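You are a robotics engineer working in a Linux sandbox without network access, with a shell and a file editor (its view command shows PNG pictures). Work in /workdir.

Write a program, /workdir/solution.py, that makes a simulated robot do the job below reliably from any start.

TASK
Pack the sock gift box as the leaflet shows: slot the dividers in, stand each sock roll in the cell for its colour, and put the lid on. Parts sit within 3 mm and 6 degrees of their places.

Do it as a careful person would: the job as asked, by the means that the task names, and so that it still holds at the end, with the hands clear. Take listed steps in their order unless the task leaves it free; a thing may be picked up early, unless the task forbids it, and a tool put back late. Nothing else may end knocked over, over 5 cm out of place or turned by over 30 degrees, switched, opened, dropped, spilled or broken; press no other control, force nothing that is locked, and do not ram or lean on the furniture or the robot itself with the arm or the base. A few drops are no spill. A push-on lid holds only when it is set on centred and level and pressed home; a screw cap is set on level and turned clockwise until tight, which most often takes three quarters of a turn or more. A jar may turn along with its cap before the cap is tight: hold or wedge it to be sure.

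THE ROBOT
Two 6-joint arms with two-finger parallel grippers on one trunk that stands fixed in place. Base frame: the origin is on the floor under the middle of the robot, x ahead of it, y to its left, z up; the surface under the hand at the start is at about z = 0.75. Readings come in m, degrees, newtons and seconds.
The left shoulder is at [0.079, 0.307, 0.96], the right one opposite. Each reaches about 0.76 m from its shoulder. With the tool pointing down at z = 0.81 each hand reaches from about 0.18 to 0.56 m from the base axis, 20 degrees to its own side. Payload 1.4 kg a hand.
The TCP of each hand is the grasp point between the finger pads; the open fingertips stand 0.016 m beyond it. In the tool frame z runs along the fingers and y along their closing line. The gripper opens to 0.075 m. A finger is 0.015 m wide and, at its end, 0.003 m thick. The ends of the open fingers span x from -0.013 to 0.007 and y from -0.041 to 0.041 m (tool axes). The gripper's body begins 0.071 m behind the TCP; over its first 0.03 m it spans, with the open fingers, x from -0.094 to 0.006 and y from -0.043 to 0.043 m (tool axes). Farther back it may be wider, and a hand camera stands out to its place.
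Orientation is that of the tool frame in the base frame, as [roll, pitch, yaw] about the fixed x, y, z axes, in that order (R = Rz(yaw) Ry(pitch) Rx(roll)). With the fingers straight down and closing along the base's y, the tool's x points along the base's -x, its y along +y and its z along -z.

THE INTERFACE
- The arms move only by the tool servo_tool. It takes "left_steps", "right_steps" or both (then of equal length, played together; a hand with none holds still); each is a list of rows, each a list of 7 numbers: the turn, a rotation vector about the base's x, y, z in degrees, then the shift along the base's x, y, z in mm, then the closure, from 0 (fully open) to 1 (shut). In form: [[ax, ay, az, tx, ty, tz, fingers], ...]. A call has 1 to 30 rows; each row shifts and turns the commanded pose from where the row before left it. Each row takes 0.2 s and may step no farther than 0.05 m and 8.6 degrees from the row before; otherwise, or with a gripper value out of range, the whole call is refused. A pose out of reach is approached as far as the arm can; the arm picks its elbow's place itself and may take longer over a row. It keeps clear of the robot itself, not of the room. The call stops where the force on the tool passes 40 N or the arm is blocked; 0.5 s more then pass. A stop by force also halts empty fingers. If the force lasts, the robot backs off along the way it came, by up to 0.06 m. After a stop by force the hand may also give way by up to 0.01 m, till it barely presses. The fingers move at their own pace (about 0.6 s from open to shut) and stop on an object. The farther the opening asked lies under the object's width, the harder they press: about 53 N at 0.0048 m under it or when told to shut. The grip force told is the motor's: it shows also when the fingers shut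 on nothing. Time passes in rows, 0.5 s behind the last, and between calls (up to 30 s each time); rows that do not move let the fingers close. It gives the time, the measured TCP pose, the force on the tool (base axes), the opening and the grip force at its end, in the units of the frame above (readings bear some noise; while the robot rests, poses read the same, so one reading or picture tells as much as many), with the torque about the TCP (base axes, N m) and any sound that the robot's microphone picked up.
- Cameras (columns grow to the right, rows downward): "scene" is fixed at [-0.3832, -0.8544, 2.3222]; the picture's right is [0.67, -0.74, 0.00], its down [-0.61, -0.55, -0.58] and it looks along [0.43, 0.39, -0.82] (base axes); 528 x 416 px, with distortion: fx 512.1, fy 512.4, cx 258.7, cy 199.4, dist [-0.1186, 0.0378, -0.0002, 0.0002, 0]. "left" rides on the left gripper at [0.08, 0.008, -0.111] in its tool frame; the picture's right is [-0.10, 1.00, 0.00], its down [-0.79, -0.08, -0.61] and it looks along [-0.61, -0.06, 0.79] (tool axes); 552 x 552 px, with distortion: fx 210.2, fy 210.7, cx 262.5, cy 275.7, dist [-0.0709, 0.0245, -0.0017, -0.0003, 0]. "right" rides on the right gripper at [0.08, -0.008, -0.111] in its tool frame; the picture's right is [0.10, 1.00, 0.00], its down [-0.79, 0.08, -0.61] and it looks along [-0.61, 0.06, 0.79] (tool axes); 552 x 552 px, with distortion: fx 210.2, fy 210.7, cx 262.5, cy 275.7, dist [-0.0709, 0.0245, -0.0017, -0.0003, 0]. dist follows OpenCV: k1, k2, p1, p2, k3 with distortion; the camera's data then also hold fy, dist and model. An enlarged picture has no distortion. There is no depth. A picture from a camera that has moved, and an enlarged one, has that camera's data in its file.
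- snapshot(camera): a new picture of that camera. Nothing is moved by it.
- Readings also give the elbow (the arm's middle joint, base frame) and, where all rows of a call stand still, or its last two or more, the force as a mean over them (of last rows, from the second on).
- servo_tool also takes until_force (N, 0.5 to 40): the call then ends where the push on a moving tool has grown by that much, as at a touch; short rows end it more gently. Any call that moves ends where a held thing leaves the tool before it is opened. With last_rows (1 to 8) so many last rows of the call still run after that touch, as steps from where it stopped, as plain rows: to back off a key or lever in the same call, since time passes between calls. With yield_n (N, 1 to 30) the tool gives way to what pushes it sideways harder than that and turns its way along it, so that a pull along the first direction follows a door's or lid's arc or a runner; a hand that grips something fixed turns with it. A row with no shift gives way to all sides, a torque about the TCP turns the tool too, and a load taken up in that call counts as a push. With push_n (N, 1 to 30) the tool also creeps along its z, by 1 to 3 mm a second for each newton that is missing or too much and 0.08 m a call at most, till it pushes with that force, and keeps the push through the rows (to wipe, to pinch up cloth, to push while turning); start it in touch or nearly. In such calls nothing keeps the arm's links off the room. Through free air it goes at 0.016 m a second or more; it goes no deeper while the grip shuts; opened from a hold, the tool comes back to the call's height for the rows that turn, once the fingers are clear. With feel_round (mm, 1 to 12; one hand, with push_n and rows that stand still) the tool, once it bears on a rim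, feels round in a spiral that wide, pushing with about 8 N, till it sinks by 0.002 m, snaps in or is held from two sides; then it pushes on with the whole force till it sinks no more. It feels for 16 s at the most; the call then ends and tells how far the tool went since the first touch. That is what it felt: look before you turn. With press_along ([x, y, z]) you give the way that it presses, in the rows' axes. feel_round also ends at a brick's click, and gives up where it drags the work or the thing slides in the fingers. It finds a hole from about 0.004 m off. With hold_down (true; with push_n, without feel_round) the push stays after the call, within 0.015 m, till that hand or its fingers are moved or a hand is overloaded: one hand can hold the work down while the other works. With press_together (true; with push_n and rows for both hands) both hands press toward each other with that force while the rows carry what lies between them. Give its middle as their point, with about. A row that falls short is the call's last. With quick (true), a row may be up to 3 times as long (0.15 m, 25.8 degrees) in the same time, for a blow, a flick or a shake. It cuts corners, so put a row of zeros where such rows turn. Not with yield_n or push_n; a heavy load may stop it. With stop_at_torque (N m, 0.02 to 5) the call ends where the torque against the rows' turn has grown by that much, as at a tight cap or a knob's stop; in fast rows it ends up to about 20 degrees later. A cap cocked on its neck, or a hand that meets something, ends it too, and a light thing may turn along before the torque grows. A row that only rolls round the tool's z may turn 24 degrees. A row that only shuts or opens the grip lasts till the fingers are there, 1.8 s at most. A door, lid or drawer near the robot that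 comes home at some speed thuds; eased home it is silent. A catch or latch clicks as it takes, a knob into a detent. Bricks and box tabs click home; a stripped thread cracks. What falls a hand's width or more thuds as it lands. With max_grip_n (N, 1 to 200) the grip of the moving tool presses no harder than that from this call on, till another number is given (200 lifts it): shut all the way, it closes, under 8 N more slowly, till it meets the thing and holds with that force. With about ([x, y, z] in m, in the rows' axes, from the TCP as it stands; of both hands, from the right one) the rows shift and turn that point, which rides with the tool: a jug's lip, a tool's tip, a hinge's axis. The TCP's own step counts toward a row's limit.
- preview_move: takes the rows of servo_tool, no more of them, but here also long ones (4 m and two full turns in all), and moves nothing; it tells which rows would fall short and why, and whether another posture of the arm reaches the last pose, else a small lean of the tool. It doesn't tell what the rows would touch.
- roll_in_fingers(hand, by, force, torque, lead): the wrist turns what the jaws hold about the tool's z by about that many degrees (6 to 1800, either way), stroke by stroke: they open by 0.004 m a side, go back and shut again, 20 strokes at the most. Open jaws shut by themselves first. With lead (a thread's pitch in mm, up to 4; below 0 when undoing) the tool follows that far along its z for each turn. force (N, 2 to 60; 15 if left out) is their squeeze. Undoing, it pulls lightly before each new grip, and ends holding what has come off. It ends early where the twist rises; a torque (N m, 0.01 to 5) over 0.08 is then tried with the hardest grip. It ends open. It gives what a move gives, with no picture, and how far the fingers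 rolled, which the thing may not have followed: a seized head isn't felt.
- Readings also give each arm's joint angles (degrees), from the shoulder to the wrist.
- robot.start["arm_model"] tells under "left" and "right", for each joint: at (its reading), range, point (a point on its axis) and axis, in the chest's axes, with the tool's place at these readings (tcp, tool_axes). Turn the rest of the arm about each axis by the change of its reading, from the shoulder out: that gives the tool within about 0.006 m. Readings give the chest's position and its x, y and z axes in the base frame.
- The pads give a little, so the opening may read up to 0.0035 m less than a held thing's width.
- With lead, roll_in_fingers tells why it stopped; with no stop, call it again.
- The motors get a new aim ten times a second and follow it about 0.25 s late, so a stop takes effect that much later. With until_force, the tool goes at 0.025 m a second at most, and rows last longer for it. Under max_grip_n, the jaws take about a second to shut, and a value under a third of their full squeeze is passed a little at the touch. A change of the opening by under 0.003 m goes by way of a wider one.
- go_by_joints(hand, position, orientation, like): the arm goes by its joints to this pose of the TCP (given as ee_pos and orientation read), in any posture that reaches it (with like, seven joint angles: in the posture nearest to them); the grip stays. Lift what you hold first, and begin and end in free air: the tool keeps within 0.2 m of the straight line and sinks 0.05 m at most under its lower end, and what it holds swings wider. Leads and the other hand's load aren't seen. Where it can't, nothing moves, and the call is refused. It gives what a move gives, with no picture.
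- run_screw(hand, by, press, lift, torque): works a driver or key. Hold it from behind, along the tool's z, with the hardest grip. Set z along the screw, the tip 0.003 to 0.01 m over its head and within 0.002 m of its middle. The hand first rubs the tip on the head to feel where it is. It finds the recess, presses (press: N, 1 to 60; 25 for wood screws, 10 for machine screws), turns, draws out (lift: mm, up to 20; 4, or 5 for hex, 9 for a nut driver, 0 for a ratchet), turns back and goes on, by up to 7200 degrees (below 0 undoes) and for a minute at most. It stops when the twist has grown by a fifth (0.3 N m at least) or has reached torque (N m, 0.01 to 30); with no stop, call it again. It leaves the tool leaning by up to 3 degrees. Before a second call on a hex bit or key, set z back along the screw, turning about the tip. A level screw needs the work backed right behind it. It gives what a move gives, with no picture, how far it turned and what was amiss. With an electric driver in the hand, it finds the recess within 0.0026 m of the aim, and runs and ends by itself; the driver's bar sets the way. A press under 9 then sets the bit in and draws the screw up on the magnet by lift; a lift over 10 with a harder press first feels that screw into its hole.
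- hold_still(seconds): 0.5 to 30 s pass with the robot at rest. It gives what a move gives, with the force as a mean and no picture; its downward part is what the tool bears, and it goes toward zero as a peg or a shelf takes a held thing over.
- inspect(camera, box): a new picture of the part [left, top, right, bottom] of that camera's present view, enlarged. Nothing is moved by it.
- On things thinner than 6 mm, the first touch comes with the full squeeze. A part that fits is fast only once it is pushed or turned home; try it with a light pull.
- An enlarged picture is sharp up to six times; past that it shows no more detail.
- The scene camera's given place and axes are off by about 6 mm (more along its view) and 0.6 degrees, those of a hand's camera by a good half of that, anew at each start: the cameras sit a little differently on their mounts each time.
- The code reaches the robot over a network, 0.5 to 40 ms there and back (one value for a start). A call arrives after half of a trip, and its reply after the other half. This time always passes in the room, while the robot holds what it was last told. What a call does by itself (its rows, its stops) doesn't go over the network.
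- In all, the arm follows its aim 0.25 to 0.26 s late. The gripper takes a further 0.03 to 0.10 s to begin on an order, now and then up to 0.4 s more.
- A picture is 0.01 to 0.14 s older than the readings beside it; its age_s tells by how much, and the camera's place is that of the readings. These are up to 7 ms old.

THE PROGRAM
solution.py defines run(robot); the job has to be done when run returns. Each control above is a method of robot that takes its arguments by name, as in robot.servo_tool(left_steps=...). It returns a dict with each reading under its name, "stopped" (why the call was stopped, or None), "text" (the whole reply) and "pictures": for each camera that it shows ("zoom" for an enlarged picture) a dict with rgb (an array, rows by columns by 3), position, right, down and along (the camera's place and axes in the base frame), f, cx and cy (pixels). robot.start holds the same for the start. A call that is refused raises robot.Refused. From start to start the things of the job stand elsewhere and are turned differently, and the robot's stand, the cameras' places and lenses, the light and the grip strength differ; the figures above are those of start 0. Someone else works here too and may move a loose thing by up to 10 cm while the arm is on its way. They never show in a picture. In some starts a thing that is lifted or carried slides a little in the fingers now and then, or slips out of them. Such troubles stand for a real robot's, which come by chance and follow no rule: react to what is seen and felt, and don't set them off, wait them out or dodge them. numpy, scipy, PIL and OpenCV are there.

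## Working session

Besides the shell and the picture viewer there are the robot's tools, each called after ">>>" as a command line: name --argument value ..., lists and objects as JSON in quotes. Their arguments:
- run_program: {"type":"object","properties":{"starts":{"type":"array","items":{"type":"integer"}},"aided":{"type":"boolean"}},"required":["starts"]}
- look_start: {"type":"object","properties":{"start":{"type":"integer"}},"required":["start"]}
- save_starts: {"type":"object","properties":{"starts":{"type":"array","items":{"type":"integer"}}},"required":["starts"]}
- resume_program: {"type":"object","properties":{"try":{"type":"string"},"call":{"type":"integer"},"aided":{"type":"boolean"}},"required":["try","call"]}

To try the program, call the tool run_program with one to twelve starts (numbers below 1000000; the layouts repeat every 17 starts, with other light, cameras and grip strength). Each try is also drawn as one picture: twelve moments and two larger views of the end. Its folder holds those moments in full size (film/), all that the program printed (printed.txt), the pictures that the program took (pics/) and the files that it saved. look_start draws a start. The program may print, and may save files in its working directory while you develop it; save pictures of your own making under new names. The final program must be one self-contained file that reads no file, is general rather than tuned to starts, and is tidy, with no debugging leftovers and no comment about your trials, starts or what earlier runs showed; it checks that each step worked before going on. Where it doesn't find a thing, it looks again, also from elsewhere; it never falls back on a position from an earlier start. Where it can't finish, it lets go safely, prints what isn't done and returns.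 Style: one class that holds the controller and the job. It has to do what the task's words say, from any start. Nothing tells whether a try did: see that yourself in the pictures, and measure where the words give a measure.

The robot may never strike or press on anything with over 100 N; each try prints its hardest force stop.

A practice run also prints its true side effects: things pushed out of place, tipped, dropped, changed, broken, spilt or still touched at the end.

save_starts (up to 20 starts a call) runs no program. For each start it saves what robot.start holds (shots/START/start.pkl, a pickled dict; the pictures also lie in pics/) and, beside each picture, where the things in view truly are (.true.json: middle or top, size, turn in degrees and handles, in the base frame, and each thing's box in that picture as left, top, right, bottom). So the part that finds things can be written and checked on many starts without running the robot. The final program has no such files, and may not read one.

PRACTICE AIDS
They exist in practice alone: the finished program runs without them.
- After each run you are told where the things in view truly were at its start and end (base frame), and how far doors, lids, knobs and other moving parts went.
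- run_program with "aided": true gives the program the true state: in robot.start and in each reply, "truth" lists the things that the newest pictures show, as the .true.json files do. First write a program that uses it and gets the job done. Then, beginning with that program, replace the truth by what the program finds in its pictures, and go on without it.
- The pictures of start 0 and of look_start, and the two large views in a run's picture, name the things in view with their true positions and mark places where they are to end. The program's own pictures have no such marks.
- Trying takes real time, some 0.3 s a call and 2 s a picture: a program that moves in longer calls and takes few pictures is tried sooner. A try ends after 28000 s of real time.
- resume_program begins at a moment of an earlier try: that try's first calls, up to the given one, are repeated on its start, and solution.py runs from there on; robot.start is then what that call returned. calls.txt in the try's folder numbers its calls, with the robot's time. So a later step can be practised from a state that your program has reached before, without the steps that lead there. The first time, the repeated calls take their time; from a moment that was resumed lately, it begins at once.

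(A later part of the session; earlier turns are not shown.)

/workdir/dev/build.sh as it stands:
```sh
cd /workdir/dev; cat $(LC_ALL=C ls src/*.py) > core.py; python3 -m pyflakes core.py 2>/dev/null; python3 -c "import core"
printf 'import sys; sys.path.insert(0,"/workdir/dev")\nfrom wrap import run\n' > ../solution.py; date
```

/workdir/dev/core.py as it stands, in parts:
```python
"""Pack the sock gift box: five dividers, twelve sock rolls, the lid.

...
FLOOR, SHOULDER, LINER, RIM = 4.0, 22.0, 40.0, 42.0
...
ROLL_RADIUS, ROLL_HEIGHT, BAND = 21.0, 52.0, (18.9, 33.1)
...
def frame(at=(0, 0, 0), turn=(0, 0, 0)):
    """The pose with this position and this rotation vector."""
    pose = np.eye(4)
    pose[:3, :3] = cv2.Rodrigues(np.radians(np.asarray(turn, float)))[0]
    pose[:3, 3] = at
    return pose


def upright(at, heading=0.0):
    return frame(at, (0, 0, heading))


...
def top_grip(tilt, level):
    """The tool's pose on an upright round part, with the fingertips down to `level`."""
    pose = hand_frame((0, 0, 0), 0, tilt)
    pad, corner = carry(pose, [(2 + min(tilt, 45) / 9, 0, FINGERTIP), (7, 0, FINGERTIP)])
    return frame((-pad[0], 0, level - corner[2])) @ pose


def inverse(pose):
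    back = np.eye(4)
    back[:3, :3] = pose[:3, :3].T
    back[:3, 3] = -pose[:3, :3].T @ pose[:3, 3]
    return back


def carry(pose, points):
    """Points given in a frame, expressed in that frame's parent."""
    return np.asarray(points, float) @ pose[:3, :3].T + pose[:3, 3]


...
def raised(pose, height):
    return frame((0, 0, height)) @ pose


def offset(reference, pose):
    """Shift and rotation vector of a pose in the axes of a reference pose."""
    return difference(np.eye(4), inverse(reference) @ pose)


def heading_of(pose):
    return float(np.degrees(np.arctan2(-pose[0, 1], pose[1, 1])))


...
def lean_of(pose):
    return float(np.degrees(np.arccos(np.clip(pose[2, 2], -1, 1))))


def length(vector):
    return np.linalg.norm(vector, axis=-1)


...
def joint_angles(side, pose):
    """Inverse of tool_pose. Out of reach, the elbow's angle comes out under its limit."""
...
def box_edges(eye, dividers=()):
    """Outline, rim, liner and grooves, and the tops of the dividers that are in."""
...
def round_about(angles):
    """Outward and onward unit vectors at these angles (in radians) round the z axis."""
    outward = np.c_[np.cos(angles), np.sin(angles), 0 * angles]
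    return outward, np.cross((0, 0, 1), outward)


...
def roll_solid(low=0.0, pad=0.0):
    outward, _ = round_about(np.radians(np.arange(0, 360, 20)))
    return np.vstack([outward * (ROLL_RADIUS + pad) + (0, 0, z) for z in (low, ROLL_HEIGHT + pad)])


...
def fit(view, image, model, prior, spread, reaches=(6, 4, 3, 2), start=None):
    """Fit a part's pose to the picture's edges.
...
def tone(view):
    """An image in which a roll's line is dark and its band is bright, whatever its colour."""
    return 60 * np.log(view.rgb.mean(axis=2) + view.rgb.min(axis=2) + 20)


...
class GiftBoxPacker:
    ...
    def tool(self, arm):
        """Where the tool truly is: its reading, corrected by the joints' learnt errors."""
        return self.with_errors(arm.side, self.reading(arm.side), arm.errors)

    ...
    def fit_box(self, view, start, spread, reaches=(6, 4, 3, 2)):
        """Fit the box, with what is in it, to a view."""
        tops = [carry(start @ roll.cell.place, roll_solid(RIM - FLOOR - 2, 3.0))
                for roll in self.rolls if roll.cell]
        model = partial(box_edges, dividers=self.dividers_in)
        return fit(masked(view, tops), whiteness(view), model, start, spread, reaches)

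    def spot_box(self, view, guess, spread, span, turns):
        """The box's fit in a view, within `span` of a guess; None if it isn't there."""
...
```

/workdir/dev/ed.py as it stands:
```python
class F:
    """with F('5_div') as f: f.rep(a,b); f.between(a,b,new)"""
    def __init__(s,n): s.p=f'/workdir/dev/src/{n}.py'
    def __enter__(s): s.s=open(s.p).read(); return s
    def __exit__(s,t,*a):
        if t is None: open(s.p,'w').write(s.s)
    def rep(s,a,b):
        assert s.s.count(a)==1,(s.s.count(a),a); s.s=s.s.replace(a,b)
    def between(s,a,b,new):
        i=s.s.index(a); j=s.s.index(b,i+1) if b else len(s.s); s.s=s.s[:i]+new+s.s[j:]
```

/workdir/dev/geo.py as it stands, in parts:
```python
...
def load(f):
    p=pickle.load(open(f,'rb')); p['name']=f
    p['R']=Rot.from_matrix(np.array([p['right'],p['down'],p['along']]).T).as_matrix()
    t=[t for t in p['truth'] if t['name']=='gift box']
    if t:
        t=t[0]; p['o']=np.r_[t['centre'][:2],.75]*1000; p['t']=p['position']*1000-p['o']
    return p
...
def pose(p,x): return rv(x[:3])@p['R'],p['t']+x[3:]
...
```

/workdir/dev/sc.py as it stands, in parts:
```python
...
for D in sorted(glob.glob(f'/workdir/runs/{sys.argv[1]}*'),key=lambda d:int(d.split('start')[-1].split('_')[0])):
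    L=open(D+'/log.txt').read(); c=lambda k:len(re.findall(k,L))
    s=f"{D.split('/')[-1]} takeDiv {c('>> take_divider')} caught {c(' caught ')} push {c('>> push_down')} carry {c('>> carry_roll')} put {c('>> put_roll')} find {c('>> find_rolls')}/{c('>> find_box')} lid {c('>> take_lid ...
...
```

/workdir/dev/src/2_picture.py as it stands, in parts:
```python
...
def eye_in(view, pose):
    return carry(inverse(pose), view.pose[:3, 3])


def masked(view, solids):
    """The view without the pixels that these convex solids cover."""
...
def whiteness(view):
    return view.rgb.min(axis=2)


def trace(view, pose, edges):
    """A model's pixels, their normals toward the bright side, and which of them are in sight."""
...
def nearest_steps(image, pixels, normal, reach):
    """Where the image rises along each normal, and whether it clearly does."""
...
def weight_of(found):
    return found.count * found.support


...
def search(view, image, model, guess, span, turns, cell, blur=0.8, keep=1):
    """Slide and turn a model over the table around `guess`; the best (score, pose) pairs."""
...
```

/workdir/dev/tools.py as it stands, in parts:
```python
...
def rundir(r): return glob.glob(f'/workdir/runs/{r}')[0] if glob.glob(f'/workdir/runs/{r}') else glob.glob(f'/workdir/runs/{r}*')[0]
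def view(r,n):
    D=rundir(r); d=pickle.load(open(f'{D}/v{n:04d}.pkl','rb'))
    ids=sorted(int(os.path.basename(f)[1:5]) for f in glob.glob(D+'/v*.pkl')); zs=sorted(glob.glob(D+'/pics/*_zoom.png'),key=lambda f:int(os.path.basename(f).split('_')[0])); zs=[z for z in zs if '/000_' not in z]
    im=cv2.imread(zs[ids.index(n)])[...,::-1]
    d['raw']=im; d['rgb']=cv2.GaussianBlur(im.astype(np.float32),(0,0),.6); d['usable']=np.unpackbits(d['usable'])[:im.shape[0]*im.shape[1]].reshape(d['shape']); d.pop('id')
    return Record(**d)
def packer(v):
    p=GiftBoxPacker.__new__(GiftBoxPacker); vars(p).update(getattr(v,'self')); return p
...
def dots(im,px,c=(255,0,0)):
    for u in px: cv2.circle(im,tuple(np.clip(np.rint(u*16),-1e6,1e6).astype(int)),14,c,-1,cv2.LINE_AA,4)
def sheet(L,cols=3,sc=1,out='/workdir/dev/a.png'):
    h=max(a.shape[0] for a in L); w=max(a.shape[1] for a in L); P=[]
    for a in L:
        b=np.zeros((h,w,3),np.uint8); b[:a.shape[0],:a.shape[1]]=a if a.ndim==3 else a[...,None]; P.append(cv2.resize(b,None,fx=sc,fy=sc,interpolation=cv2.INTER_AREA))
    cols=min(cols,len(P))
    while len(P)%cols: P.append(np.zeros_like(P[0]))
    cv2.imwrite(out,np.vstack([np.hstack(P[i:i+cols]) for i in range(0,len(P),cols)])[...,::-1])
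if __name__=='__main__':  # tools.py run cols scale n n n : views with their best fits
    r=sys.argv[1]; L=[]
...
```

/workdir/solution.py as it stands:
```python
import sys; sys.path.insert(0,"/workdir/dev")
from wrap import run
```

```bash
cd /workdir/dev; cat > t.py <<'EOF'
from tools import *
import re,time
S=pickle.load(open('/tmp/low.pkl','rb')); rng=np.random.default_rng(0); spread=(8,8,4,1.5,1.5,3)
for s in S:
    if '25' in s.r: continue
    v=s.v; v.rgb=v.rgb.astype(np.float32); p=s.p; g=p.box
    t=time.time(); a=p.spot_box(v,g,spread,12,(-2,0,2)); ta=time.time()-t
    if a is None: print(s.r,s.n,'none'); continue
    b=max((p.fit_box(v,a.pose@frame(rng.normal(0,4,3),rng.normal(0,.4,3)),spread) for _ in range(60)),key=weight_of)
    t=time.time(); model=partial(box_edges,dividers=p.dividers_in)
    c=max((p.fit_box(v,search(v,whiteness(v),model,raised(a.pose,dz),9,(0,),1.0,blur=1.2)[0][1],spread) for dz in (-8,-5,-2.5,2.5,5,8)),key=weight_of); tc=time.time()-t
    if max(weight_of(b),weight_of(c))>weight_of(a)*1.04 or a.support<.85: print(s.r[-2:],s.n,s.kind,s.sup,'| now %.2f/%d'%(a.support,a.count),'| rnd %.2f/%d'%(b.support,b.count),offset(a.pose,b.pose)[:3].round(1),'| lev %.2f/%d'%(c.support,c.count),offset(a.pose,c.pose)[:3].round(1),'%.1f %.1f'%(ta,tc))
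EOF
time python3 t.py
```

```text
19 386 track 0.81 | now 0.82/113 | rnd 0.83/111 [ 0. -0.  0.] | lev 0.70/98 [ 0.8 -0.5 -0.8] 0.2 0.1
19 388 track 0.8 | now 0.81/105 | rnd 0.81/106 [ 0.  0. -0.] | lev 0.76/101 [ 0.6 -0.3 -0.7] 0.2 0.1
19 399 box 0.81 | now 0.81/108 | rnd 0.82/110 [ 0. -0. -0.] | lev 0.77/103 [ 0.4 -0.3 -0.6] 0.3 0.1
19 423 track 0.84 | now 0.85/84 | rnd 0.85/86 [ 0. -0.  0.] | lev 0.60/61 [ 4.4 -2.4 -2. ] 0.2 0.1
19 524 track 0.83 | now 0.83/90 | rnd 0.82/88 [ 0.   0.5 -1. ] | lev 0.83/92 [ 0.   0.5 -1. ] 0.3 0.1
19 755 track 0.85 | now 0.85/90 | rnd 0.85/91 [ 0.2 -0.  -0.2] | lev 0.87/93 [ 0.4 -0.1 -0.6] 0.2 0.1
19 757 track 0.85 | now 0.84/88 | rnd 0.86/92 [ 0.8 -0.2 -0.8] | lev 0.86/93 [ 0.9 -0.2 -0.9] 0.3 0.1
19 761 track 0.84 | now 0.84/85 | rnd 0.86/88 [ 0.2 -0.1 -0.2] | lev 0.86/85 [-0.  0.  0.] 0.3 0.1
21 272 track 0.76 | now 0.77/64 | rnd 0.83/69 [-0.2 -0.3  0.4] | lev 0.76/63 [ 0.1 -0.  -0.1] 0.3 0.1
21 339 track 0.84 | now 0.84/137 | rnd 0.84/137 [-0.  0.  0.] | lev 0.78/127 [ 0.1 -0.1 -0. ] 0.3 0.1
21 1013 track 0.74 | now 0.93/97 | rnd 0.93/100 [-0.   0.   0.1] | lev 0.94/103 [ 0.  -0.  -0.1] 0.0 0.1
23 357 box 0.81 | now 0.81/91 | rnd 0.82/91 [-0. -0.  0.] | lev 0.83/92 [-0.4  0.5  0.5] 0.3 0.1
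23 360 track 0.83 | now 0.83/82 | rnd 0.83/82 [-0.  0.  0.] | lev 0.83/82 [-0.  0.  0.] 0.3 0.1
23 362 track 0.81 | now 0.82/79 | rnd 0.87/80 [ 0.1 -0.2  0. ] | lev 0.82/79 [-0.  0.  0.] 0.2 0.1
23 373 box 0.84 | now 0.84/78 | rnd 0.83/78 [ 0. -0. -0.] | lev 0.82/77 [ 0. -0. -0.] 0.3 0.1
23 401 track 0.86 | now 0.87/68 | rnd 0.89/70 [-0.1  0.1  0.1] | lev 0.85/66 [0. 0. 0.] 0.2 0.1
24 831 track 0.86 | now 0.95/60 | rnd 0.94/64 [-0.  -0.   0.1] | lev 0.88/57 [ 2.3  0.6 -3.3] 0.0 0.1
24 912 track 0.86 | now 0.82/33 | rnd 0.97/28 [ 2.9 -0.1 -0.1] | lev 0.91/29 [ 3.2 -0.8 -0.8] 0.2 0.1
30 381 track 0.8 | now 0.85/128 | rnd 0.85/129 [-0.  0. -0.] | lev 0.85/128 [ 0.  0. -0.] 0.3 0.1
30 449 box 0.84 | now 0.84/96 | rnd 0.85/97 [ 0. -0.  0.] | lev 0.80/91 [-0.1  0.1  0.1] 0.3 0.1
30 452 track 0.81 | now 0.80/89 | rnd 0.83/90 [-0.5  0.4  0.5] | lev 0.81/87 [-0.5  0.4  0.4] 0.3 0.1
30 454 track 0.84 | now 0.84/94 | rnd 0.85/94 [-0.  0.  0.] | lev 0.83/93 [-0.1  0.1  0. ] 0.3 0.1
30 474 box 0.84 | now 0.84/95 | rnd 0.85/92 [-0.2  0.   0.1] | lev 0.83/90 [-0.  0.  0.] 0.3 0.1
30 559 box 0.84 | now 0.84/97 | rnd 0.84/98 [ 0.1 -0.  -0. ] | lev 0.76/92 [ 0.4 -0.3 -0.2] 0.3 0.1
30 562 track 0.75 | now 0.80/97 | rnd 0.81/101 [-0.  0. -0.] | lev 0.72/89 [-1.  -2.5 -2.4] 0.3 0.1
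30 564 track 0.82 | now 0.83/100 | rnd 0.83/103 [ 0. -0.  0.] | lev 0.70/86 [ 0.3 -3.2 -3.2] 0.3 0.1
30 574 box 0.85 | now 0.85/106 | rnd 0.85/105 [0. 0. 0.] | lev 0.72/95 [ 0.6 -4.1 -2.8] 0.3 0.1
30 623 track 0.67 | now 0.83/110 | rnd 0.83/111 [0. 0. 0.] | lev 0.77/94 [-0.5  0.8  0.2] 0.3 0.1
30 625 track 0.84 | now 0.83/111 | rnd 0.84/112 [-0.  0. -0.] | lev 0.83/106 [-0.1  0.  -0.1] 0.3 0.1
30 629 track 0.82 | now 0.82/92 | rnd 0.91/97 [-0.2  0.3 -0.2] | lev 0.83/92 [-0.   0.1 -0. ] 0.3 0.1
30 639 box 0.83 | now 0.83/109 | rnd 0.85/111 [0. 0. 0.] | lev 0.84/111 [-0.5 -0.6 -1. ] 0.3 0.1
32 379 track 0.86 | now 0.87/99 | rnd 0.96/110 [-0.1  0.   0.1] | lev 0.88/99 [-0.1  0.   0. ] 0.3 0.1
32 385 track 0.84 | now 0.88/91 | rnd 0.92/96 [-0.4  0.1  0.4] | lev 0.92/96 [ 0.5  0.2 -0.5] 0.3 0.1
33 72 track 0.86 | now 0.86/111 | rnd 0.99/127 [-0.   1.5 -0.4] | lev 0.98/127 [-0.   1.5 -0.3] 0.3 0.1
33 615 box 0.85 | now 0.85/88 | rnd 0.85/91 [ 0. -0.  0.] | lev 0.85/91 [-0. -0. -0.] 0.3 0.1
33 620 track 0.84 | now 0.84/87 | rnd 0.84/87 [ 0.1 -0.   0. ] | lev 0.85/90 [ 0.1 -0.   0.1] 0.3 0.1
33 624 track 0.83 | now 0.84/100 | rnd 0.84/100 [-0.  0.  0.] | lev 0.75/87 [ 0.7 -3.2 -3.8] 0.3 0.1
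33 632 box 0.81 | now 0.81/83 | rnd 0.82/85 [ 0.  -0.   0.1] | lev 0.81/83 [ 0. -0.  0.] 0.3 0.1
33 683 box 0.79 | now 0.79/84 | rnd 0.79/84 [-0.   0.   0.1] | lev 0.80/86 [ 0. -0. -0.] 0.3 0.1
33 686 track 0.79 | now 0.80/84 | rnd 0.81/85 [ 0.6 -0.  -0.9] | lev 0.81/87 [-0.  -0.   0.1] 0.3 0.1
33 688 track 0.82 | now 0.83/86 | rnd 0.81/86 [ 0. -0. -0.] | lev 0.82/88 [-0.   0.   0.1] 0.3 0.1
33 690 track 0.84 | now 0.83/89 | rnd 0.83/86 [-0.  0. -0.] | lev 0.82/91 [ 0.7 -0.  -1. ] 0.3 0.1
33 694 track 0.82 | now 0.83/82 | rnd 0.82/82 [-0.3  0.1  0.3] | lev 0.82/82 [-0.2  0.   0.3] 0.3 0.1
33 700 box 0.8 | now 0.81/85 | rnd 0.81/85 [-0.3  0.   0.3] | lev 0.80/85 [ 0.4 -0.  -0.5] 0.3 0.1
33 767 box 0.77 | now 0.77/71 | rnd 0.82/76 [ 0.2 -0.2 -0.5] | lev 0.78/74 [-0.1 -0.  -0. ] 0.3 0.1
33 770 track 0.79 | now 0.80/72 | rnd 0.81/72 [-0.3  1.   0.4] | lev 0.80/75 [ 0.4 -0.1 -2.2] 0.3 0.1
33 772 track 0.79 | now 0.81/67 | rnd 0.81/71 [-0.   0.9  0.3] | lev 0.79/70 [ 0.2 -0.3 -1.5] 0.3 0.1
33 776 track 0.78 | now 0.78/61 | rnd 0.78/62 [-0.1  0.   0.1] | lev 0.79/64 [ 0.6 -0.3 -2.9] 0.3 0.1
33 786 box 0.79 | now 0.79/68 | rnd 0.77/72 [ 0.2 -0.2 -1.8] | lev 0.80/73 [ 0.4 -0.1 -2.2] 0.3 0.1
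33 866 box 0.77 | now 0.77/82 | rnd 0.76/87 [-4.1  0.2  0.3] | lev 0.77/84 [-0.  0.  0.] 0.3 0.1
33 869 track 0.79 | now 0.80/84 | rnd 0.81/84 [-0.7  0.2  1. ] | lev 0.79/86 [ 0.1  0.  -0.1] 0.3 0.1
33 871 track 0.79 | now 0.79/82 | rnd 0.78/86 [-0.  0.  0.] | lev 0.79/84 [ 0.1 -0.  -0.1] 0.3 0.1
33 875 track 0.81 | now 0.76/78 | rnd 0.79/80 [ 0.7 -0.1 -0.6] | lev 0.80/81 [ 1.  -0.1 -0.9] 0.3 0.1
33 884 box 0.76 | now 0.76/79 | rnd 0.77/80 [-3.9  1.1  0.7] | lev 0.76/82 [0.1 0.  0. ] 0.3 0.1
33 922 track 0.81 | now 0.81/74 | rnd 0.82/75 [-0. -0. -0.] | lev 0.82/76 [-0.  -0.1 -0. ] 0.3 0.1
33 924 track 0.77 | now 0.78/72 | rnd 0.79/71 [-0.3  1.1  1.8] | lev 0.79/73 [ 0.4  0.2 -0.6] 0.3 0.1
33 928 track 0.81 | now 0.81/66 | rnd 0.82/64 [ 0.2 -0.1 -0.8] | lev 0.80/66 [ 0.5 -0.3 -2.4] 0.3 0.1
33 937 box 0.78 | now 0.78/68 | rnd 0.78/69 [ 0.2 -0.1 -0.6] | lev 0.78/68 [-0.   0.   0.1] 0.3 0.1
33 956 box 0.76 | now 0.76/86 | rnd 0.73/87 [-0. -0.  0.] | lev 0.78/93 [ 5.9 -2.6 -6.2] 0.3 0.1
real	1m17.863s
user	1m16.658s
sys	0m0.938s
```

```bash
cd /workdir/dev; cat > t.py <<'EOF'
from tools import *
L=[];spread=(8,8,4,1.5,1.5,3)
def show(r,n,kick=(0,0,0)):
    v=view(r,n); p=packer(v); a=p.arms[v.side]; im=v.raw.copy()
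    if a.load is not None: v=masked(v,[carry(p.tool(a),a.load)])
    f=p.spot_box(v,p.box,spread,12,(-2,0,2)); f=p.fit_box(v,f.pose@frame(kick),spread)
    v=masked(v,[carry(f.pose @ roll.cell.place, roll_solid(RIM - FLOOR - 2, 3.0)) for roll in p.rolls if roll.cell])
    px,nm,vis=trace(v,f.pose,box_edges(eye_in(v,f.pose),p.dividers_in)); t,ok=nearest_steps(whiteness(v),px,nm,2); ok&=length(t-px)<1
    im=(255*(im/255.)**.7).astype(np.uint8)
    dots(im,px[vis&ok],(0,255,0)); dots(im,px[vis&~ok]); L.append(im)
show('013_start33',956,(5.9,-2.6,-6.2)); show('013_start33',866); show('013_start30',562); show('013_start19',388)
sheet(L,2,1.15)
EOF
rm -f a.png; python3 t.py
```

```text
(no output)
```

View /workdir/dev/a.png

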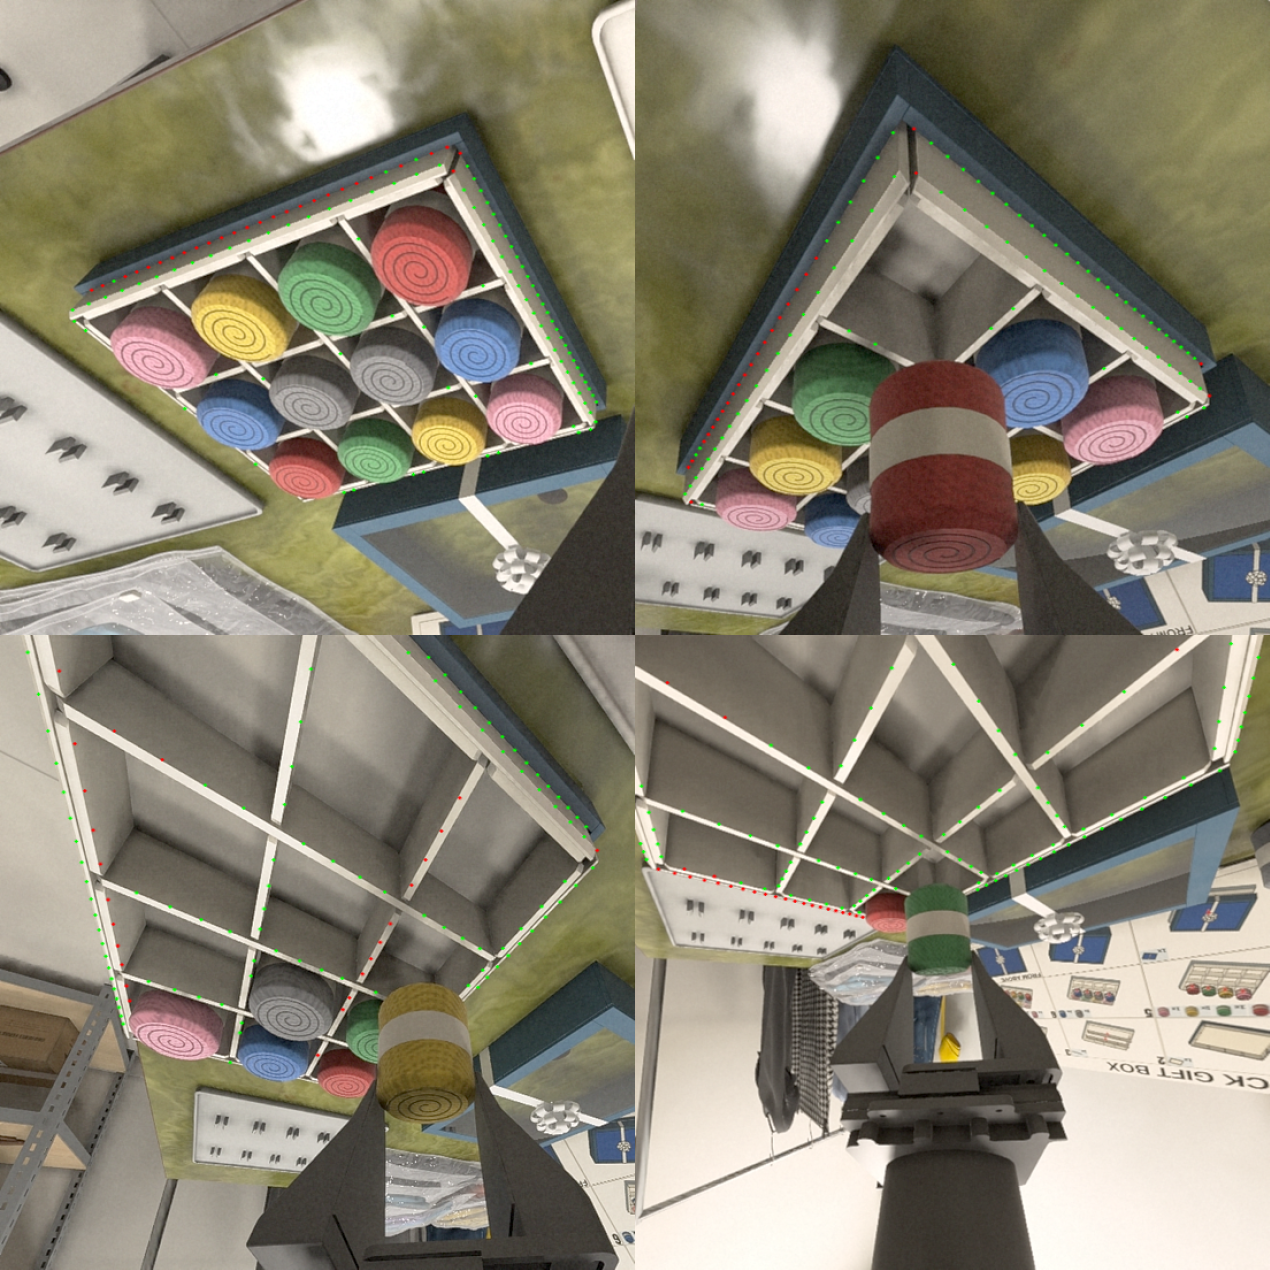

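```bash
cd /workdir/dev; cat > evalbox.py <<'EOF'
from tools import *
import re
def truth_box(T):
    b=[x for x in T if x['name']=='gift box'][0]
    return upright((*np.array(b['centre'][:2])*1000,750),b['yaw']+90)
def truth_rel(T,name,near):
    if not any(x['name']=='gift box' for x in T): return None
    R=[carry(inverse(truth_box(T)),np.array(x['centre'])*1000) for x in T if name in x['name']]
    if not R: return None
    r=min(R,key=lambda r:length(r-near)); return r if length(r-near)<9 else None
def held_of(a):
    from scipy.spatial.transform import Rotation as Ro
    m=roll_solid(-2,2); R=Ro.align_vectors(a.load-a.load.mean(0),m-m.mean(0))[0].as_matrix(); H=np.eye(4); H[:3,:3]=R; H[:3,3]=a.load.mean(0)-R@m.mean(0); return H
def puts(runs):
  for r in runs:
    L=open(rundir(r)+'/log.txt').read()
    if '>> fill_cells' not in L: continue
    first=int(re.search(r'#(\d+) >> fill_cells',L)[1]); tr=[int(n) for n in re.findall(r'^#(\d+) track',L,re.M)]; hl=[int(n) for n in re.findall(r'^#(\d+) held',L,re.M)]
    for n in map(int,re.findall(r'^#(\d+) stood',L,re.M)):
        h=[t for t in hl if t<n][-1]
        for k,m in enumerate([t for t in tr if h<t<n][-2:]):
            v=view(r,m); p=packer(v); a=p.arms[v.side]
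            c=carry(p.tool(a),a.load.mean(0)); t=truth_rel(v.truth,'roll',carry(inverse(p.box),c))
            if t is None: continue
            yield Record(r=r,n=m,k=k,h=h,t=t,held=held_of(a))
if __name__=='__main__':
  S=list(puts([f'013_start{s}' for s in (19,21,23,24,30,32,33)])); pickle.dump(S,open('/tmp/put.pkl','wb')); print(len(S))
EOF
python3 evalbox.py; cat > e.py <<'EOF'
from ed import F
with F('2_picture') as f:
    f.rep("""def whiteness(view):
    return view.rgb.min(axis=2)
""","""def whiteness(view):
    return view.rgb.min(axis=2)


def blueness(view):
    return 3 * (view.rgb[..., 2] - view.rgb[..., 0]).clip(0)


def white_on_blue(view):
    return whiteness(view) - blueness(view) / 3
""")
with F('2b_rollsight') as f:
    f.between("def blueness","def spot_lid","")
with F('4_sight') as f:
    f.s=f.s.replace("whiteness(view)","white_on_blue(view)")
with F('7_lid') as f:
    f.s=f.s.replace("whiteness(view)","white_on_blue(view)")
EOF
python3 e.py; bash build.sh; cat > t.py <<'EOF'
from tools import *
import core
S=pickle.load(open('/tmp/put.pkl','rb'))
for s in S:
    v=view(s.r,s.n); p=packer(v); a=p.arms[v.side]; v=masked(v,[carry(p.tool(a),a.load)])
    f=p.spot_box(v,p.box,(8,8,4,1.5,1.5,3),12,(-2,0,2)); s.sup=f.support; s.tb=inverse(f.pose)@p.tool(a); s.side=v.side; s.doubt=f.doubt
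pickle.dump(S,open('/tmp/put.pkl','wb'))
for r in sorted({s.r for s in S}): print(r,np.round([s.sup for s in S if s.r==r],2))
v=view('013_start33',956);p=packer(v);f=p.spot_box(v,p.box,(8,8,4,1.5,1.5,3),12,(-2,0,2));print(offset(p.box,f.pose),f.support)
EOF
time python3 t.py
```

```text
200
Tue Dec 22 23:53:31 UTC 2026Traceback (most recent call last):
  File "/workdir/dev/t.py", line 6, in <module>
    f=p.spot_box(v,p.box,(8,8,4,1.5,1.5,3),12,(-2,0,2)); s.sup=f.support; s.tb=inverse(f.pose)@p.tool(a); s.side=v.side; s.doubt=f.doubt
                                                               ^^^^^^^^^
AttributeError: 'NoneType' object has no attribute 'support'

real	0m12.837s
user	0m12.887s
sys	0m0.073s
```

```bash
cd /workdir/dev; cat > t.py <<'EOF'
from tools import *
import core
S=pickle.load(open('/tmp/put.pkl','rb')); O=[]
for s in S:
    v=view(s.r,s.n); p=packer(v); a=p.arms[v.side]; v=masked(v,[carry(p.tool(a),a.load)]); N=[]; p.note=lambda *a:N.append(a)
    f=p.spot_box(v,p.box,(8,8,4,1.5,1.5,3),12,(-2,0,2))
    if f is None: print(s.r,s.n,N); continue
    s.sup=f.support; s.tb=inverse(f.pose)@p.tool(a); s.side=v.side; s.doubt=f.doubt; O.append(s)
S=O;pickle.dump(S,open('/tmp/put2.pkl','wb'))
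for r in sorted({s.r for s in S}): print(r,np.percentile([s.sup for s in S if s.r==r],[0,10,25,50]))
v=view('013_start33',956);p=packer(v);f=p.spot_box(v,p.box,(8,8,4,1.5,1.5,3),12,(-2,0,2));print(offset(p.box,f.pose),f.support)
EOF
time python3 t.py
cat > t2.py <<'EOF'
from tools import *
import core
S=pickle.load(open('/tmp/put2.pkl','rb')); V={}
for s in S:
    if (s.r,s.h) not in V: v=view(s.r,s.h); p=packer(v); V[s.r,s.h]=(v,p.tool(p.arms[v.side]))
def band(eye,R,B):
    half = np.arccos(ROLL_RADIUS / max(length(eye[:2]), 1.2 * ROLL_RADIUS)) - 0.12
    outward, onward = round_about(np.arctan2(eye[1], eye[0]) + np.linspace(-half, half, 30))
    return np.vstack([np.c_[outward * R + (0, 0, z), onward, np.tile((0, 0, s), (30, 1))] for z, s in zip(B, (1, -1))])
for name,R,B,img in (('now',20.9,(18.9,33.1),lambda v:2*tone(v)),('14',20.9,(19,33),lambda v:2*tone(v)),('14 lin',20.9,(19,33),lambda v:2*whiteness(v)),('14 R21.1',21.1,(19,33),lambda v:2*tone(v)),('14 R20.7',20.7,(19,33),lambda v:2*tone(v)),('14.2 R20.7',20.7,(18.9,33.1),lambda v:2*tone(v))):
    E=[];su=[]
    for s in S:
        v,T=V[s.r,s.h]; f=fit(v,img(v),partial(band,R=R,B=B),T@s.held,(3,.6,4,.6,5,.01),(8,5,3)); H=s.tb@inverse(T)@f.pose
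        e=carry(H,(0,0,26))-s.t; hd=heading_of(s.tb); E.append([*(upright((0,0,0),-hd)[:3,:3]@e),offset(T@s.held,f.pose)[4],s.k,180-lean_of(s.tb),s.side=='left']); su.append(f.support)
    E=np.array(E); print(name,'sup',np.percentile(su,[0,10,50]),*[f'| k{k} {E[E[:,4]==k,:4].mean(0)} sd {E[E[:,4]==k,:3].std(0)}' for k in (0,1)])
    if name=='now':
        for lo,hi in ((0,15),(15,25),(25,35),(35,50),(50,70)): m=(E[:,5]>lo)&(E[:,5]<=hi); print('   tilt',lo,m.sum(),E[m,:3].mean(0),E[m,:3].std(0))
        for r in sorted({s.r for s in S}):
            for sd in (0,1):
                m=np.array([s.r==r for s in S])&(E[:,6]==sd)
                if m.any(): print('   ',r,sd,m.sum(),E[m,:3].mean(0),E[m,:3].std(0))
EOF
python3 t2.py
```

```text
013_start21 849 [('box', array([-0.06,  0.57, -1.14,  1.01,  0.03, -0.06]), np.float64(1.0), 28, array([0.37, 0.23, 0.5 , 0.32, 0.57, 0.07]))]
013_start24 991 [('box', array([-0.53,  0.79, -0.35,  0.07, -0.  , -0.11]), np.float64(0.875), 28, array([0.24, 0.17, 0.2 , 0.25, 0.33, 0.09]))]
013_start32 816 [('box', array([-1.07,  0.01,  0.7 , -0.75,  0.62, -0.03]), np.float64(0.9629629629629629), 26, array([0.38, 0.42, 0.41, 0.57, 0.68, 0.11]))]
013_start32 847 [('box', array([-0.66, -0.51,  0.19, -1.38,  0.11, -0.09]), np.float64(0.9032258064516129), 28, array([0.21, 0.2 , 0.26, 0.28, 0.35, 0.09]))]
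013_start19 [0.81 0.86 0.91 0.95]
013_start21 [0.77 0.91 0.94 0.95]
013_start23 [0.82 0.94 0.97 0.98]
013_start24 [0.85 0.89 0.94 0.97]
013_start30 [0.82 0.85 0.88 0.92]
013_start32 [0.89 0.93 0.95 0.96]
013_start33 [0.93 0.93 0.94 0.97]
[-0.87  4.3  -1.4   0.44  0.4  -0.  ] 0.9322033898305084
now sup [0.97 0.97 0.99] | k0 [ 1.24 -0.06 -0.95 -0.  ] sd [0.86 0.59 0.74] | k1 [ 1.33 -0.14 -0.95 -0.  ] sd [0.7  0.62 0.66]
   tilt 0 2 [ 0.82  0.22 -1.67] [0.2  0.22 0.01]
   tilt 15 85 [ 1.27  0.05 -1.14] [0.88 0.54 0.67]
   tilt 25 65 [ 1.42 -0.15 -1.04] [0.49 0.69 0.59]
   tilt 35 40 [ 1.1  -0.36 -0.46] [0.89 0.53 0.67]
   tilt 50 4 [ 1.63  0.12 -0.13] [1.1  0.09 0.32]
    013_start19 0 6 [ 0.78  0.83 -1.05] [0.83 0.66 0.58]
    013_start19 1 14 [ 0.98 -0.04 -0.63] [0.69 0.46 0.61]
    013_start21 0 6 [ 1.76  0.65 -1.29] [0.19 0.34 0.44]
    013_start21 1 41 [ 0.78 -0.44 -0.63] [0.98 0.58 0.76]
    013_start23 0 8 [ 1.09 -0.13 -0.55] [0.36 0.61 0.33]
    013_start23 1 12 [ 1.44 -0.3  -0.42] [0.62 0.29 0.54]
    013_start24 0 9 [ 2.6   0.13 -2.27] [0.22 0.63 0.68]
    013_start24 1 20 [ 1.76 -0.1  -1.23] [0.51 0.4  0.58]
    013_start30 0 4 [ 0.91 -0.28 -1.06] [0.54 0.37 0.15]
    013_start30 1 14 [ 1.25 -0.34 -0.65] [0.31 0.47 0.32]
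    013_start32 0 8 [ 1.77  0.08 -0.96] [0.38 0.39 0.27]
    013_start32 1 22 [ 1.51  0.55 -1.21] [0.47 0.34 0.57]
    013_start33 0 2 [ 0.42  0.35 -1.17] [0.07 0.26 0.14]
    013_start33 1 30 [ 1.24 -0.38 -1.13] [0.59 0.47 0.5 ]
14 sup [0.92 0.97 0.98] | k0 [ 1.35 -0.06 -1.4   0.77] sd [1.15 0.59 1.03] | k1 [ 1.43 -0.15 -1.39  0.77] sd [0.96 0.62 0.95]
14 lin sup [0.93 0.98 1.  ] | k0 [ 1.23 -0.06 -1.15  0.45] sd [1.01 0.59 0.87] | k1 [ 1.31 -0.14 -1.15  0.44] sd [0.83 0.62 0.8 ]
14 R21.1 sup [0.87 0.93 0.98] | k0 [ 2.49 -0.1  -2.41  1.19] sd [1.5  0.6  1.48] | k1 [ 2.56 -0.18 -2.38  1.17] sd [1.34 0.63 1.42]
14 R20.7 sup [0.97 0.97 1.  ] | k0 [ 0.15 -0.02 -0.34  0.3 ] sd [0.93 0.59 0.74] | k1 [ 0.23 -0.1  -0.34  0.3 ] sd [0.73 0.6  0.65]
14.2 R20.7 sup [0.97 0.98 1.  ] | k0 [-0.01 -0.01  0.14 -0.5 ] sd [0.88 0.59 0.66] | k1 [ 0.08 -0.09  0.13 -0.5 ] sd [0.76 0.61 0.61]
real	0m45.908s
user	0m45.516s
sys	0m0.130s
```

```bash
cd /workdir/dev; cat plansim.py; cat > t.py <<'EOF'
from tools import *
import json
def show(k,T):
    R=[(round(length(np.array(t['centre'][:2])*1000-(60,300))),round(length(np.array(t['centre'][:2])*1000-(60,-300))),t['name'][:4],[round(c*1000) for c in t['centre'][:2]]) for t in T if 'roll' in t['name']]
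    b=[t for t in T if t['name']=='gift box'][0]; print(k,k%17,'box',[round(c*1000) for c in b['centre'][:2]],b['yaw'],*sorted(R)[::-1][:2],'min',min(R)[0])
for k in range(17):
    T={}
    for f in glob.glob(f'../shots/{k}/pics/*scene*.true.json'):
        j=json.load(open(f)); T=j if isinstance(j,list) else j.get('things',j)
    show(k,T)
for s in (19,23,25,30):
    show(s,pickle.load(open(f'../runs/013_start{s}/start.pkl','rb'))['truth'])
for t in (56,59,62,64,66,68):
    for d in range(660,800):
        j=joint_angles('left',upright((60+d,300,750))@top_grip(t,39))
        if j[2]<14: break
    print(t,d,(upright((0,0,0))@top_grip(t,39)@frame((80,0,-111)))[:3,3])
EOF
python3 t.py
```

```text
from tools import *
import json,copy,time
base=packer(view('011_start7',27))
def layout(k):
    T={}
    for f in glob.glob(f'/workdir/shots/{k}/pics/*.true.json'):
        d=json.load(open(f)); d=d if isinstance(d,list) else d.get('things',d)
        for t in d: T[(t['name'],tuple(t['centre']))]=t
    p=copy.deepcopy(base); p.left.errors*=0; p.right.errors*=0
    p.cells=[Record(colour=c, place=upright((x, y, FLOOR))) for row, x in zip(PATTERN, grid_lines(3)[::-1]) for c, y in zip(row, grid_lines(4)[::-1])]; p.free_spots=[]
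    b=[t for t in T.values() if t['name']=='gift box'][0]; p.box=upright((b['centre'][0]*1000,b['centre'][1]*1000,750)); p.lid=p.box@frame((205,0,0)); p.rolls=[]
    p.enter_rolls([Record(pose=upright(np.array(t['centre'])*1000-(0,0,26)),colour=t['name'].split()[0]) for t in T.values() if 'roll' in t['name']])
    return p
if __name__=='__main__':
  for k in map(int,sys.argv[1:]):
    p=layout(k); o=[]; t0=time.time()
    try:
        while not all(r.done for r in p.rolls) and len(o)<30:
            m=p.next_move(); r=m.roll
            if not r.cell: p.free_spots.append(r.pose)
            r.cell,r.pose=m.place.cell,p.pose_of(m.place); r.done=bool(r.cell) and r.cell.colour==r.colour
            o.append(f"{m.arm.side[0].upper()}{m.tilt}{r.colour[:3] if not r.done else ''}{'' if r.done else '>c' if r.cell else '>s'}({m.merit:.0f})")
    except RuntimeError as e: o.append(('FAIL',[(r.colour,r.pose[:2,3]) for r in p.rolls if not r.done]))
    print(k,p.box[:2,3],len(p.rolls),f'{time.time()-t0:.0f}s',*o)
0 0 box [390, -200] -90.0 (659, 640, 'blue', [636, -21]) (460, 479, 'pink', [421, 15]) min 229
1 1 box [390, -200] -90.0 (618, 628, 'pink', [606, 11]) (495, 505, 'grey', [460, 9]) min 280
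2 2 box [490, -100] -90.0 (724, 773, 'grey', [743, 61]) (514, 750, 'gree', [571, 249]) min 357
3 3 box [490, -50] -90.0 (544, 716, 'grey', [591, 180]) (507, 779, 'gree', [567, 291]) min 357
4 4 box [440, -100] -90.0 (629, 707, 'grey', [652, 86]) (492, 838, 'red ', [545, 384]) min 323
5 5 box [390, 0] -90.0 (530, 713, 'pink', [578, 190]) (466, 897, 'red ', [485, 490]) min 211
6 6 box [490, -150] -90.0 (722, 746, 'red ', [729, 29]) (563, 627, 'grey', [571, 63]) min 370
7 7 box [340, 0] -90.0 (567, 720, 'pink', [610, 164]) (494, 655, 'blue', [532, 154]) min 166
8 8 box [440, -150] -90.0 (704, 712, 'grey', [701, 10]) (472, 679, 'gree', [521, 199]) min 321
9 9 box [440, -150] -90.0 (643, 667, 'gree', [642, 26]) (518, 587, 'grey', [521, 63]) min 264
10 10 box [390, -50] -90.0 (609, 727, 'pink', [645, 131]) (433, 619, 'grey', [471, 163]) min 261
11 11 box [490, -100] -90.0 (672, 757, 'grey', [702, 101]) (514, 750, 'gree', [571, 249]) min 369
12 12 box [390, -150] -90.0 (615, 641, 'grey', [611, 27]) (474, 548, 'grey', [471, 63]) min 210
13 13 box [490, -150] -90.0 (741, 748, 'gree', [741, 9]) (563, 627, 'grey', [571, 63]) min 326
14 14 box [340, 0] -90.0 (534, 700, 'grey', [578, 171]) (420, 920, 'red ', [392, 558]) min 220
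15 15 box [340, -100] -90.0 (580, 639, 'gree', [588, 60]) (379, 828, 'pink', [408, 451]) min 225
16 16 box [340, -50] -90.0 (524, 631, 'grey', [546, 103]) (382, 815, 'blue', [418, 432]) min 210
19 2 box [490, -100] -90.0 (724, 773, 'grey', [743, 61]) (514, 750, 'gree', [571, 249]) min 357
23 6 box [490, -150] -90.0 (722, 746, 'red ', [729, 29]) (563, 627, 'grey', [571, 63]) min 370
25 8 box [440, -150] -90.0 (704, 712, 'grey', [701, 10]) (472, 679, 'gree', [521, 199]) min 321
30 13 box [490, -150] -90.0 (741, 748, 'gree', [741, 9]) (563, 627, 'grey', [571, 63]) min 326
56 720 [-146.11    0.     49.5 ]
59 730 [-146.46    0.     41.84]
62 739 [-146.41    0.     34.17]
64 744 [-146.15    0.     29.06]
66 749 [-145.71    0.     23.97]
68 754 [-145.1     0.     18.89]
```

```bash
cd /workdir/dev; ./lg 013_start19 820 999 -t | cut -c1-200 | tail -24; ./lg 013_start23 | grep -n -E 'move|hover|rolls|TEXT' | tail -14 | cut -c1-200
```

```text
#821 hover [23.2 -8.8 2.4 0.4 1.7 0.] 
 #822 t857.2 l n3 d [16.2 -2.2 -12.] at [720.9 71.3 856.8] F [-0.5,-1.1,-0.6] op 53.7 g 0.1 TEXT left hand out of reach,approached as far as the arm can: row 1 (row 1: the arm is stretched; short by 0
#824 >> find_rolls . 
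#829 rolls (grey [745. 65.]) 
#829 >> carry_roll . 
#829 move left grey [745.1 65.3] to None [514.2 179.] tilt 59 -18.91 -14.92 2.22 
#829 >> take_roll . 
#832 >> find_rolls . 
#837 rolls (grey [753. 58.]) 
#837 >> carry_roll . 
#837 move left grey [753.3 57.9] to None [514.2 179.] tilt 64 -19.25 -14.92 0.5 
#837 >> take_roll . 
#839 hover [2. -1.2 -3.4 0. -0.3 -0.] 
#842 >> carry_roll . 
#842 move left grey [726.9 67.9] to None [514.2 179.] tilt 59 -19.19 -14.92 2.22 
#842 >> take_roll . 
END 846 calls 881.5 s; real 1371 
407:#1042 rolls (red [727. 27.]) 
409:#1042 move left red [726.7 26.7] to red [436.8 -85.2] tilt 59 -22.29 -45.63 2.52 
411:#1045 >> find_rolls . 
412:#1050 rolls (red [727. 27.]) 
414:#1050 move left red [726.7 26.7] to red [436.8 -85.2] tilt 59 -22.29 -45.63 2.52 
416:#1053 >> find_rolls . 
417:#1058 rolls (red [726. 26.]) 
419:#1058 move left red [725.8 26.2] to red [436.8 -85.2] tilt 59 -22.35 -45.63 2.52 
421:#1061 >> find_rolls . 
422:#1066 rolls (red [727. 27.]) 
424:#1066 move left red [726.8 26.6] to red [436.8 -85.2] tilt 59 -22.29 -45.63 2.52 
426:#1069 >> find_rolls . 
427:#1074 rolls (red [727. 27.]) 
429:#1074 move left red [726.7 27.2] to red [436.8 -85.2] tilt 59 -22.26 -45.63 2.52 
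```

```bash
cd /workdir/dev; ./lg 013_start30 | grep -A14 -m1 -E 'move left green \[7' | cut -c1-200;  ./lg 013_start30 | grep -E 'rolls \(' | cut -c1-60 | tail -4; ./lg 013_start23 | grep -A6 -m1 -E 'move left red \[7' | cut -c1-200; ./lg 013_start25 | grep -A9 -m1 -E 'move ' | cut -c1-200; grep -m1 TEXT ../runs/013_start30/log.txt
```

```text
#672 move left green [731.7 8.6] to green [382.3 -80.8] tilt 62 -23.45 -49.75 2.4 
#672 >> take_roll . 
#674 hover [2.9 -2.1 2.6 0.5 0.3 0.] 
 #677 t667.0 l n2 d [0.6 -0.6 3.1] at [729.3 6.5 881.3] F [1.3,-0.3,0.3] op 54.5 g 0.0 TEXT left hand out of reach,approached as far as the arm can: row 1 (row 1: the arm is stretched; short by 0.005 
#678 hover [7.3 -4.5 0.7 0. -0. 0.] 
 #679 t667.8 l n2 d [7.1 -4.9 7.] at [727.1 6.6 873.2] F [-0.2,1.0,0.7] op 54.5 g 0.0 TEXT left hand out of reach,approached as far as the arm can: row 1 (row 1: the arm is stretched; short by 0.012 m
#681 >> find_rolls . 
#686 rolls (blue [563. 268.]) (red [419. 195.]) (green [731. 9.]) 
#686 >> carry_roll . 
#686 move left green [730.5 8.7] to green [382.3 -80.8] tilt 62 -23.48 -49.75 2.4 
#686 >> take_roll . 
#689 >> find_rolls . 
#694 rolls (blue [563. 268.]) (red [419. 195.]) (green [731. 9.]) 
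#694 >> carry_roll . 
#694 move left green [731. 9.1] to green [382.3 -80.8] tilt 62 -23.44 -49.75 2.4 
#274 rolls (blue [363. 365.]) (pink [483. 331.]) (red [487. 
#686 rolls (blue [563. 268.]) (red [419. 195.]) (green [731.
#694 rolls (blue [563. 268.]) (red [419. 195.]) (green [731.
#702 rolls (blue [563. 268.]) (red [419. 195.]) (green [731.
#706 move left red [725.1 27.4] to red [436.8 -85.2] tilt 59 -22.29 -45.63 2.52 
#706 >> take_roll . 
#709 >> find_rolls . 
#714 rolls (red [726. 27.]) 
#714 >> carry_roll . 
#714 move left red [726.3 27.2] to red [436.8 -85.2] tilt 59 -22.27 -45.63 2.52 
#714 >> take_roll . 
#276 move right red [452.4 177.3] to red [492.7 -230.8] tilt 36 50.58 9.09 3.14 
#276 >> take_roll . 
#279 hover [8.8 9.6 0.9 0.7 -0.7 -0.] 
#282 hover [0.1 0.4 1. -0.2 -0. 0.] 
#290 held [-10.4 0.4 8.2 -0. 2.3 -0.] 1.0 40.3 
#290 >> put_roll . . 
#293 held [-0.8 0. 1. 0.1 -1. 0.] 1.0 40.3 
#303 stood [0.3 0.4 0.1 -0. -0.1 0.1] 
#311 >> find_box 
 #312 t333.1 r n6 d [2.4 23. 86.3] at [444.5 -128.1 981.5] F [1.8,-0.6,0.5] op 40.3 g 58.2 TEXT heard: thud 
  #677 t667.0 l n2 d [ 0.6 -0.6  3.1] at [729.3   6.5 881.3] F [1.3, -0.3, 0.3] op 54.5 g 0.0 TEXT left hand out of reach, approached as far as the arm can: row 1 (row 1: the arm is stretched; short by 0.005 m and 0.0 degrees)Exception ignored on flushing sys.stdout:
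BrokenPipeError: [Errno 32] Broken pipe
```

```bash
cd /workdir/dev; rm -f a.png; cat > t.py <<'EOF'
from tools import *
sheet([view(f'013_start{s}',n).raw for s,n in ((30,674),(30,688),(23,708),(19,821),(19,831),(25,282))],3,.7)
EOF
python3 t.py
```

```text
(no output)
```

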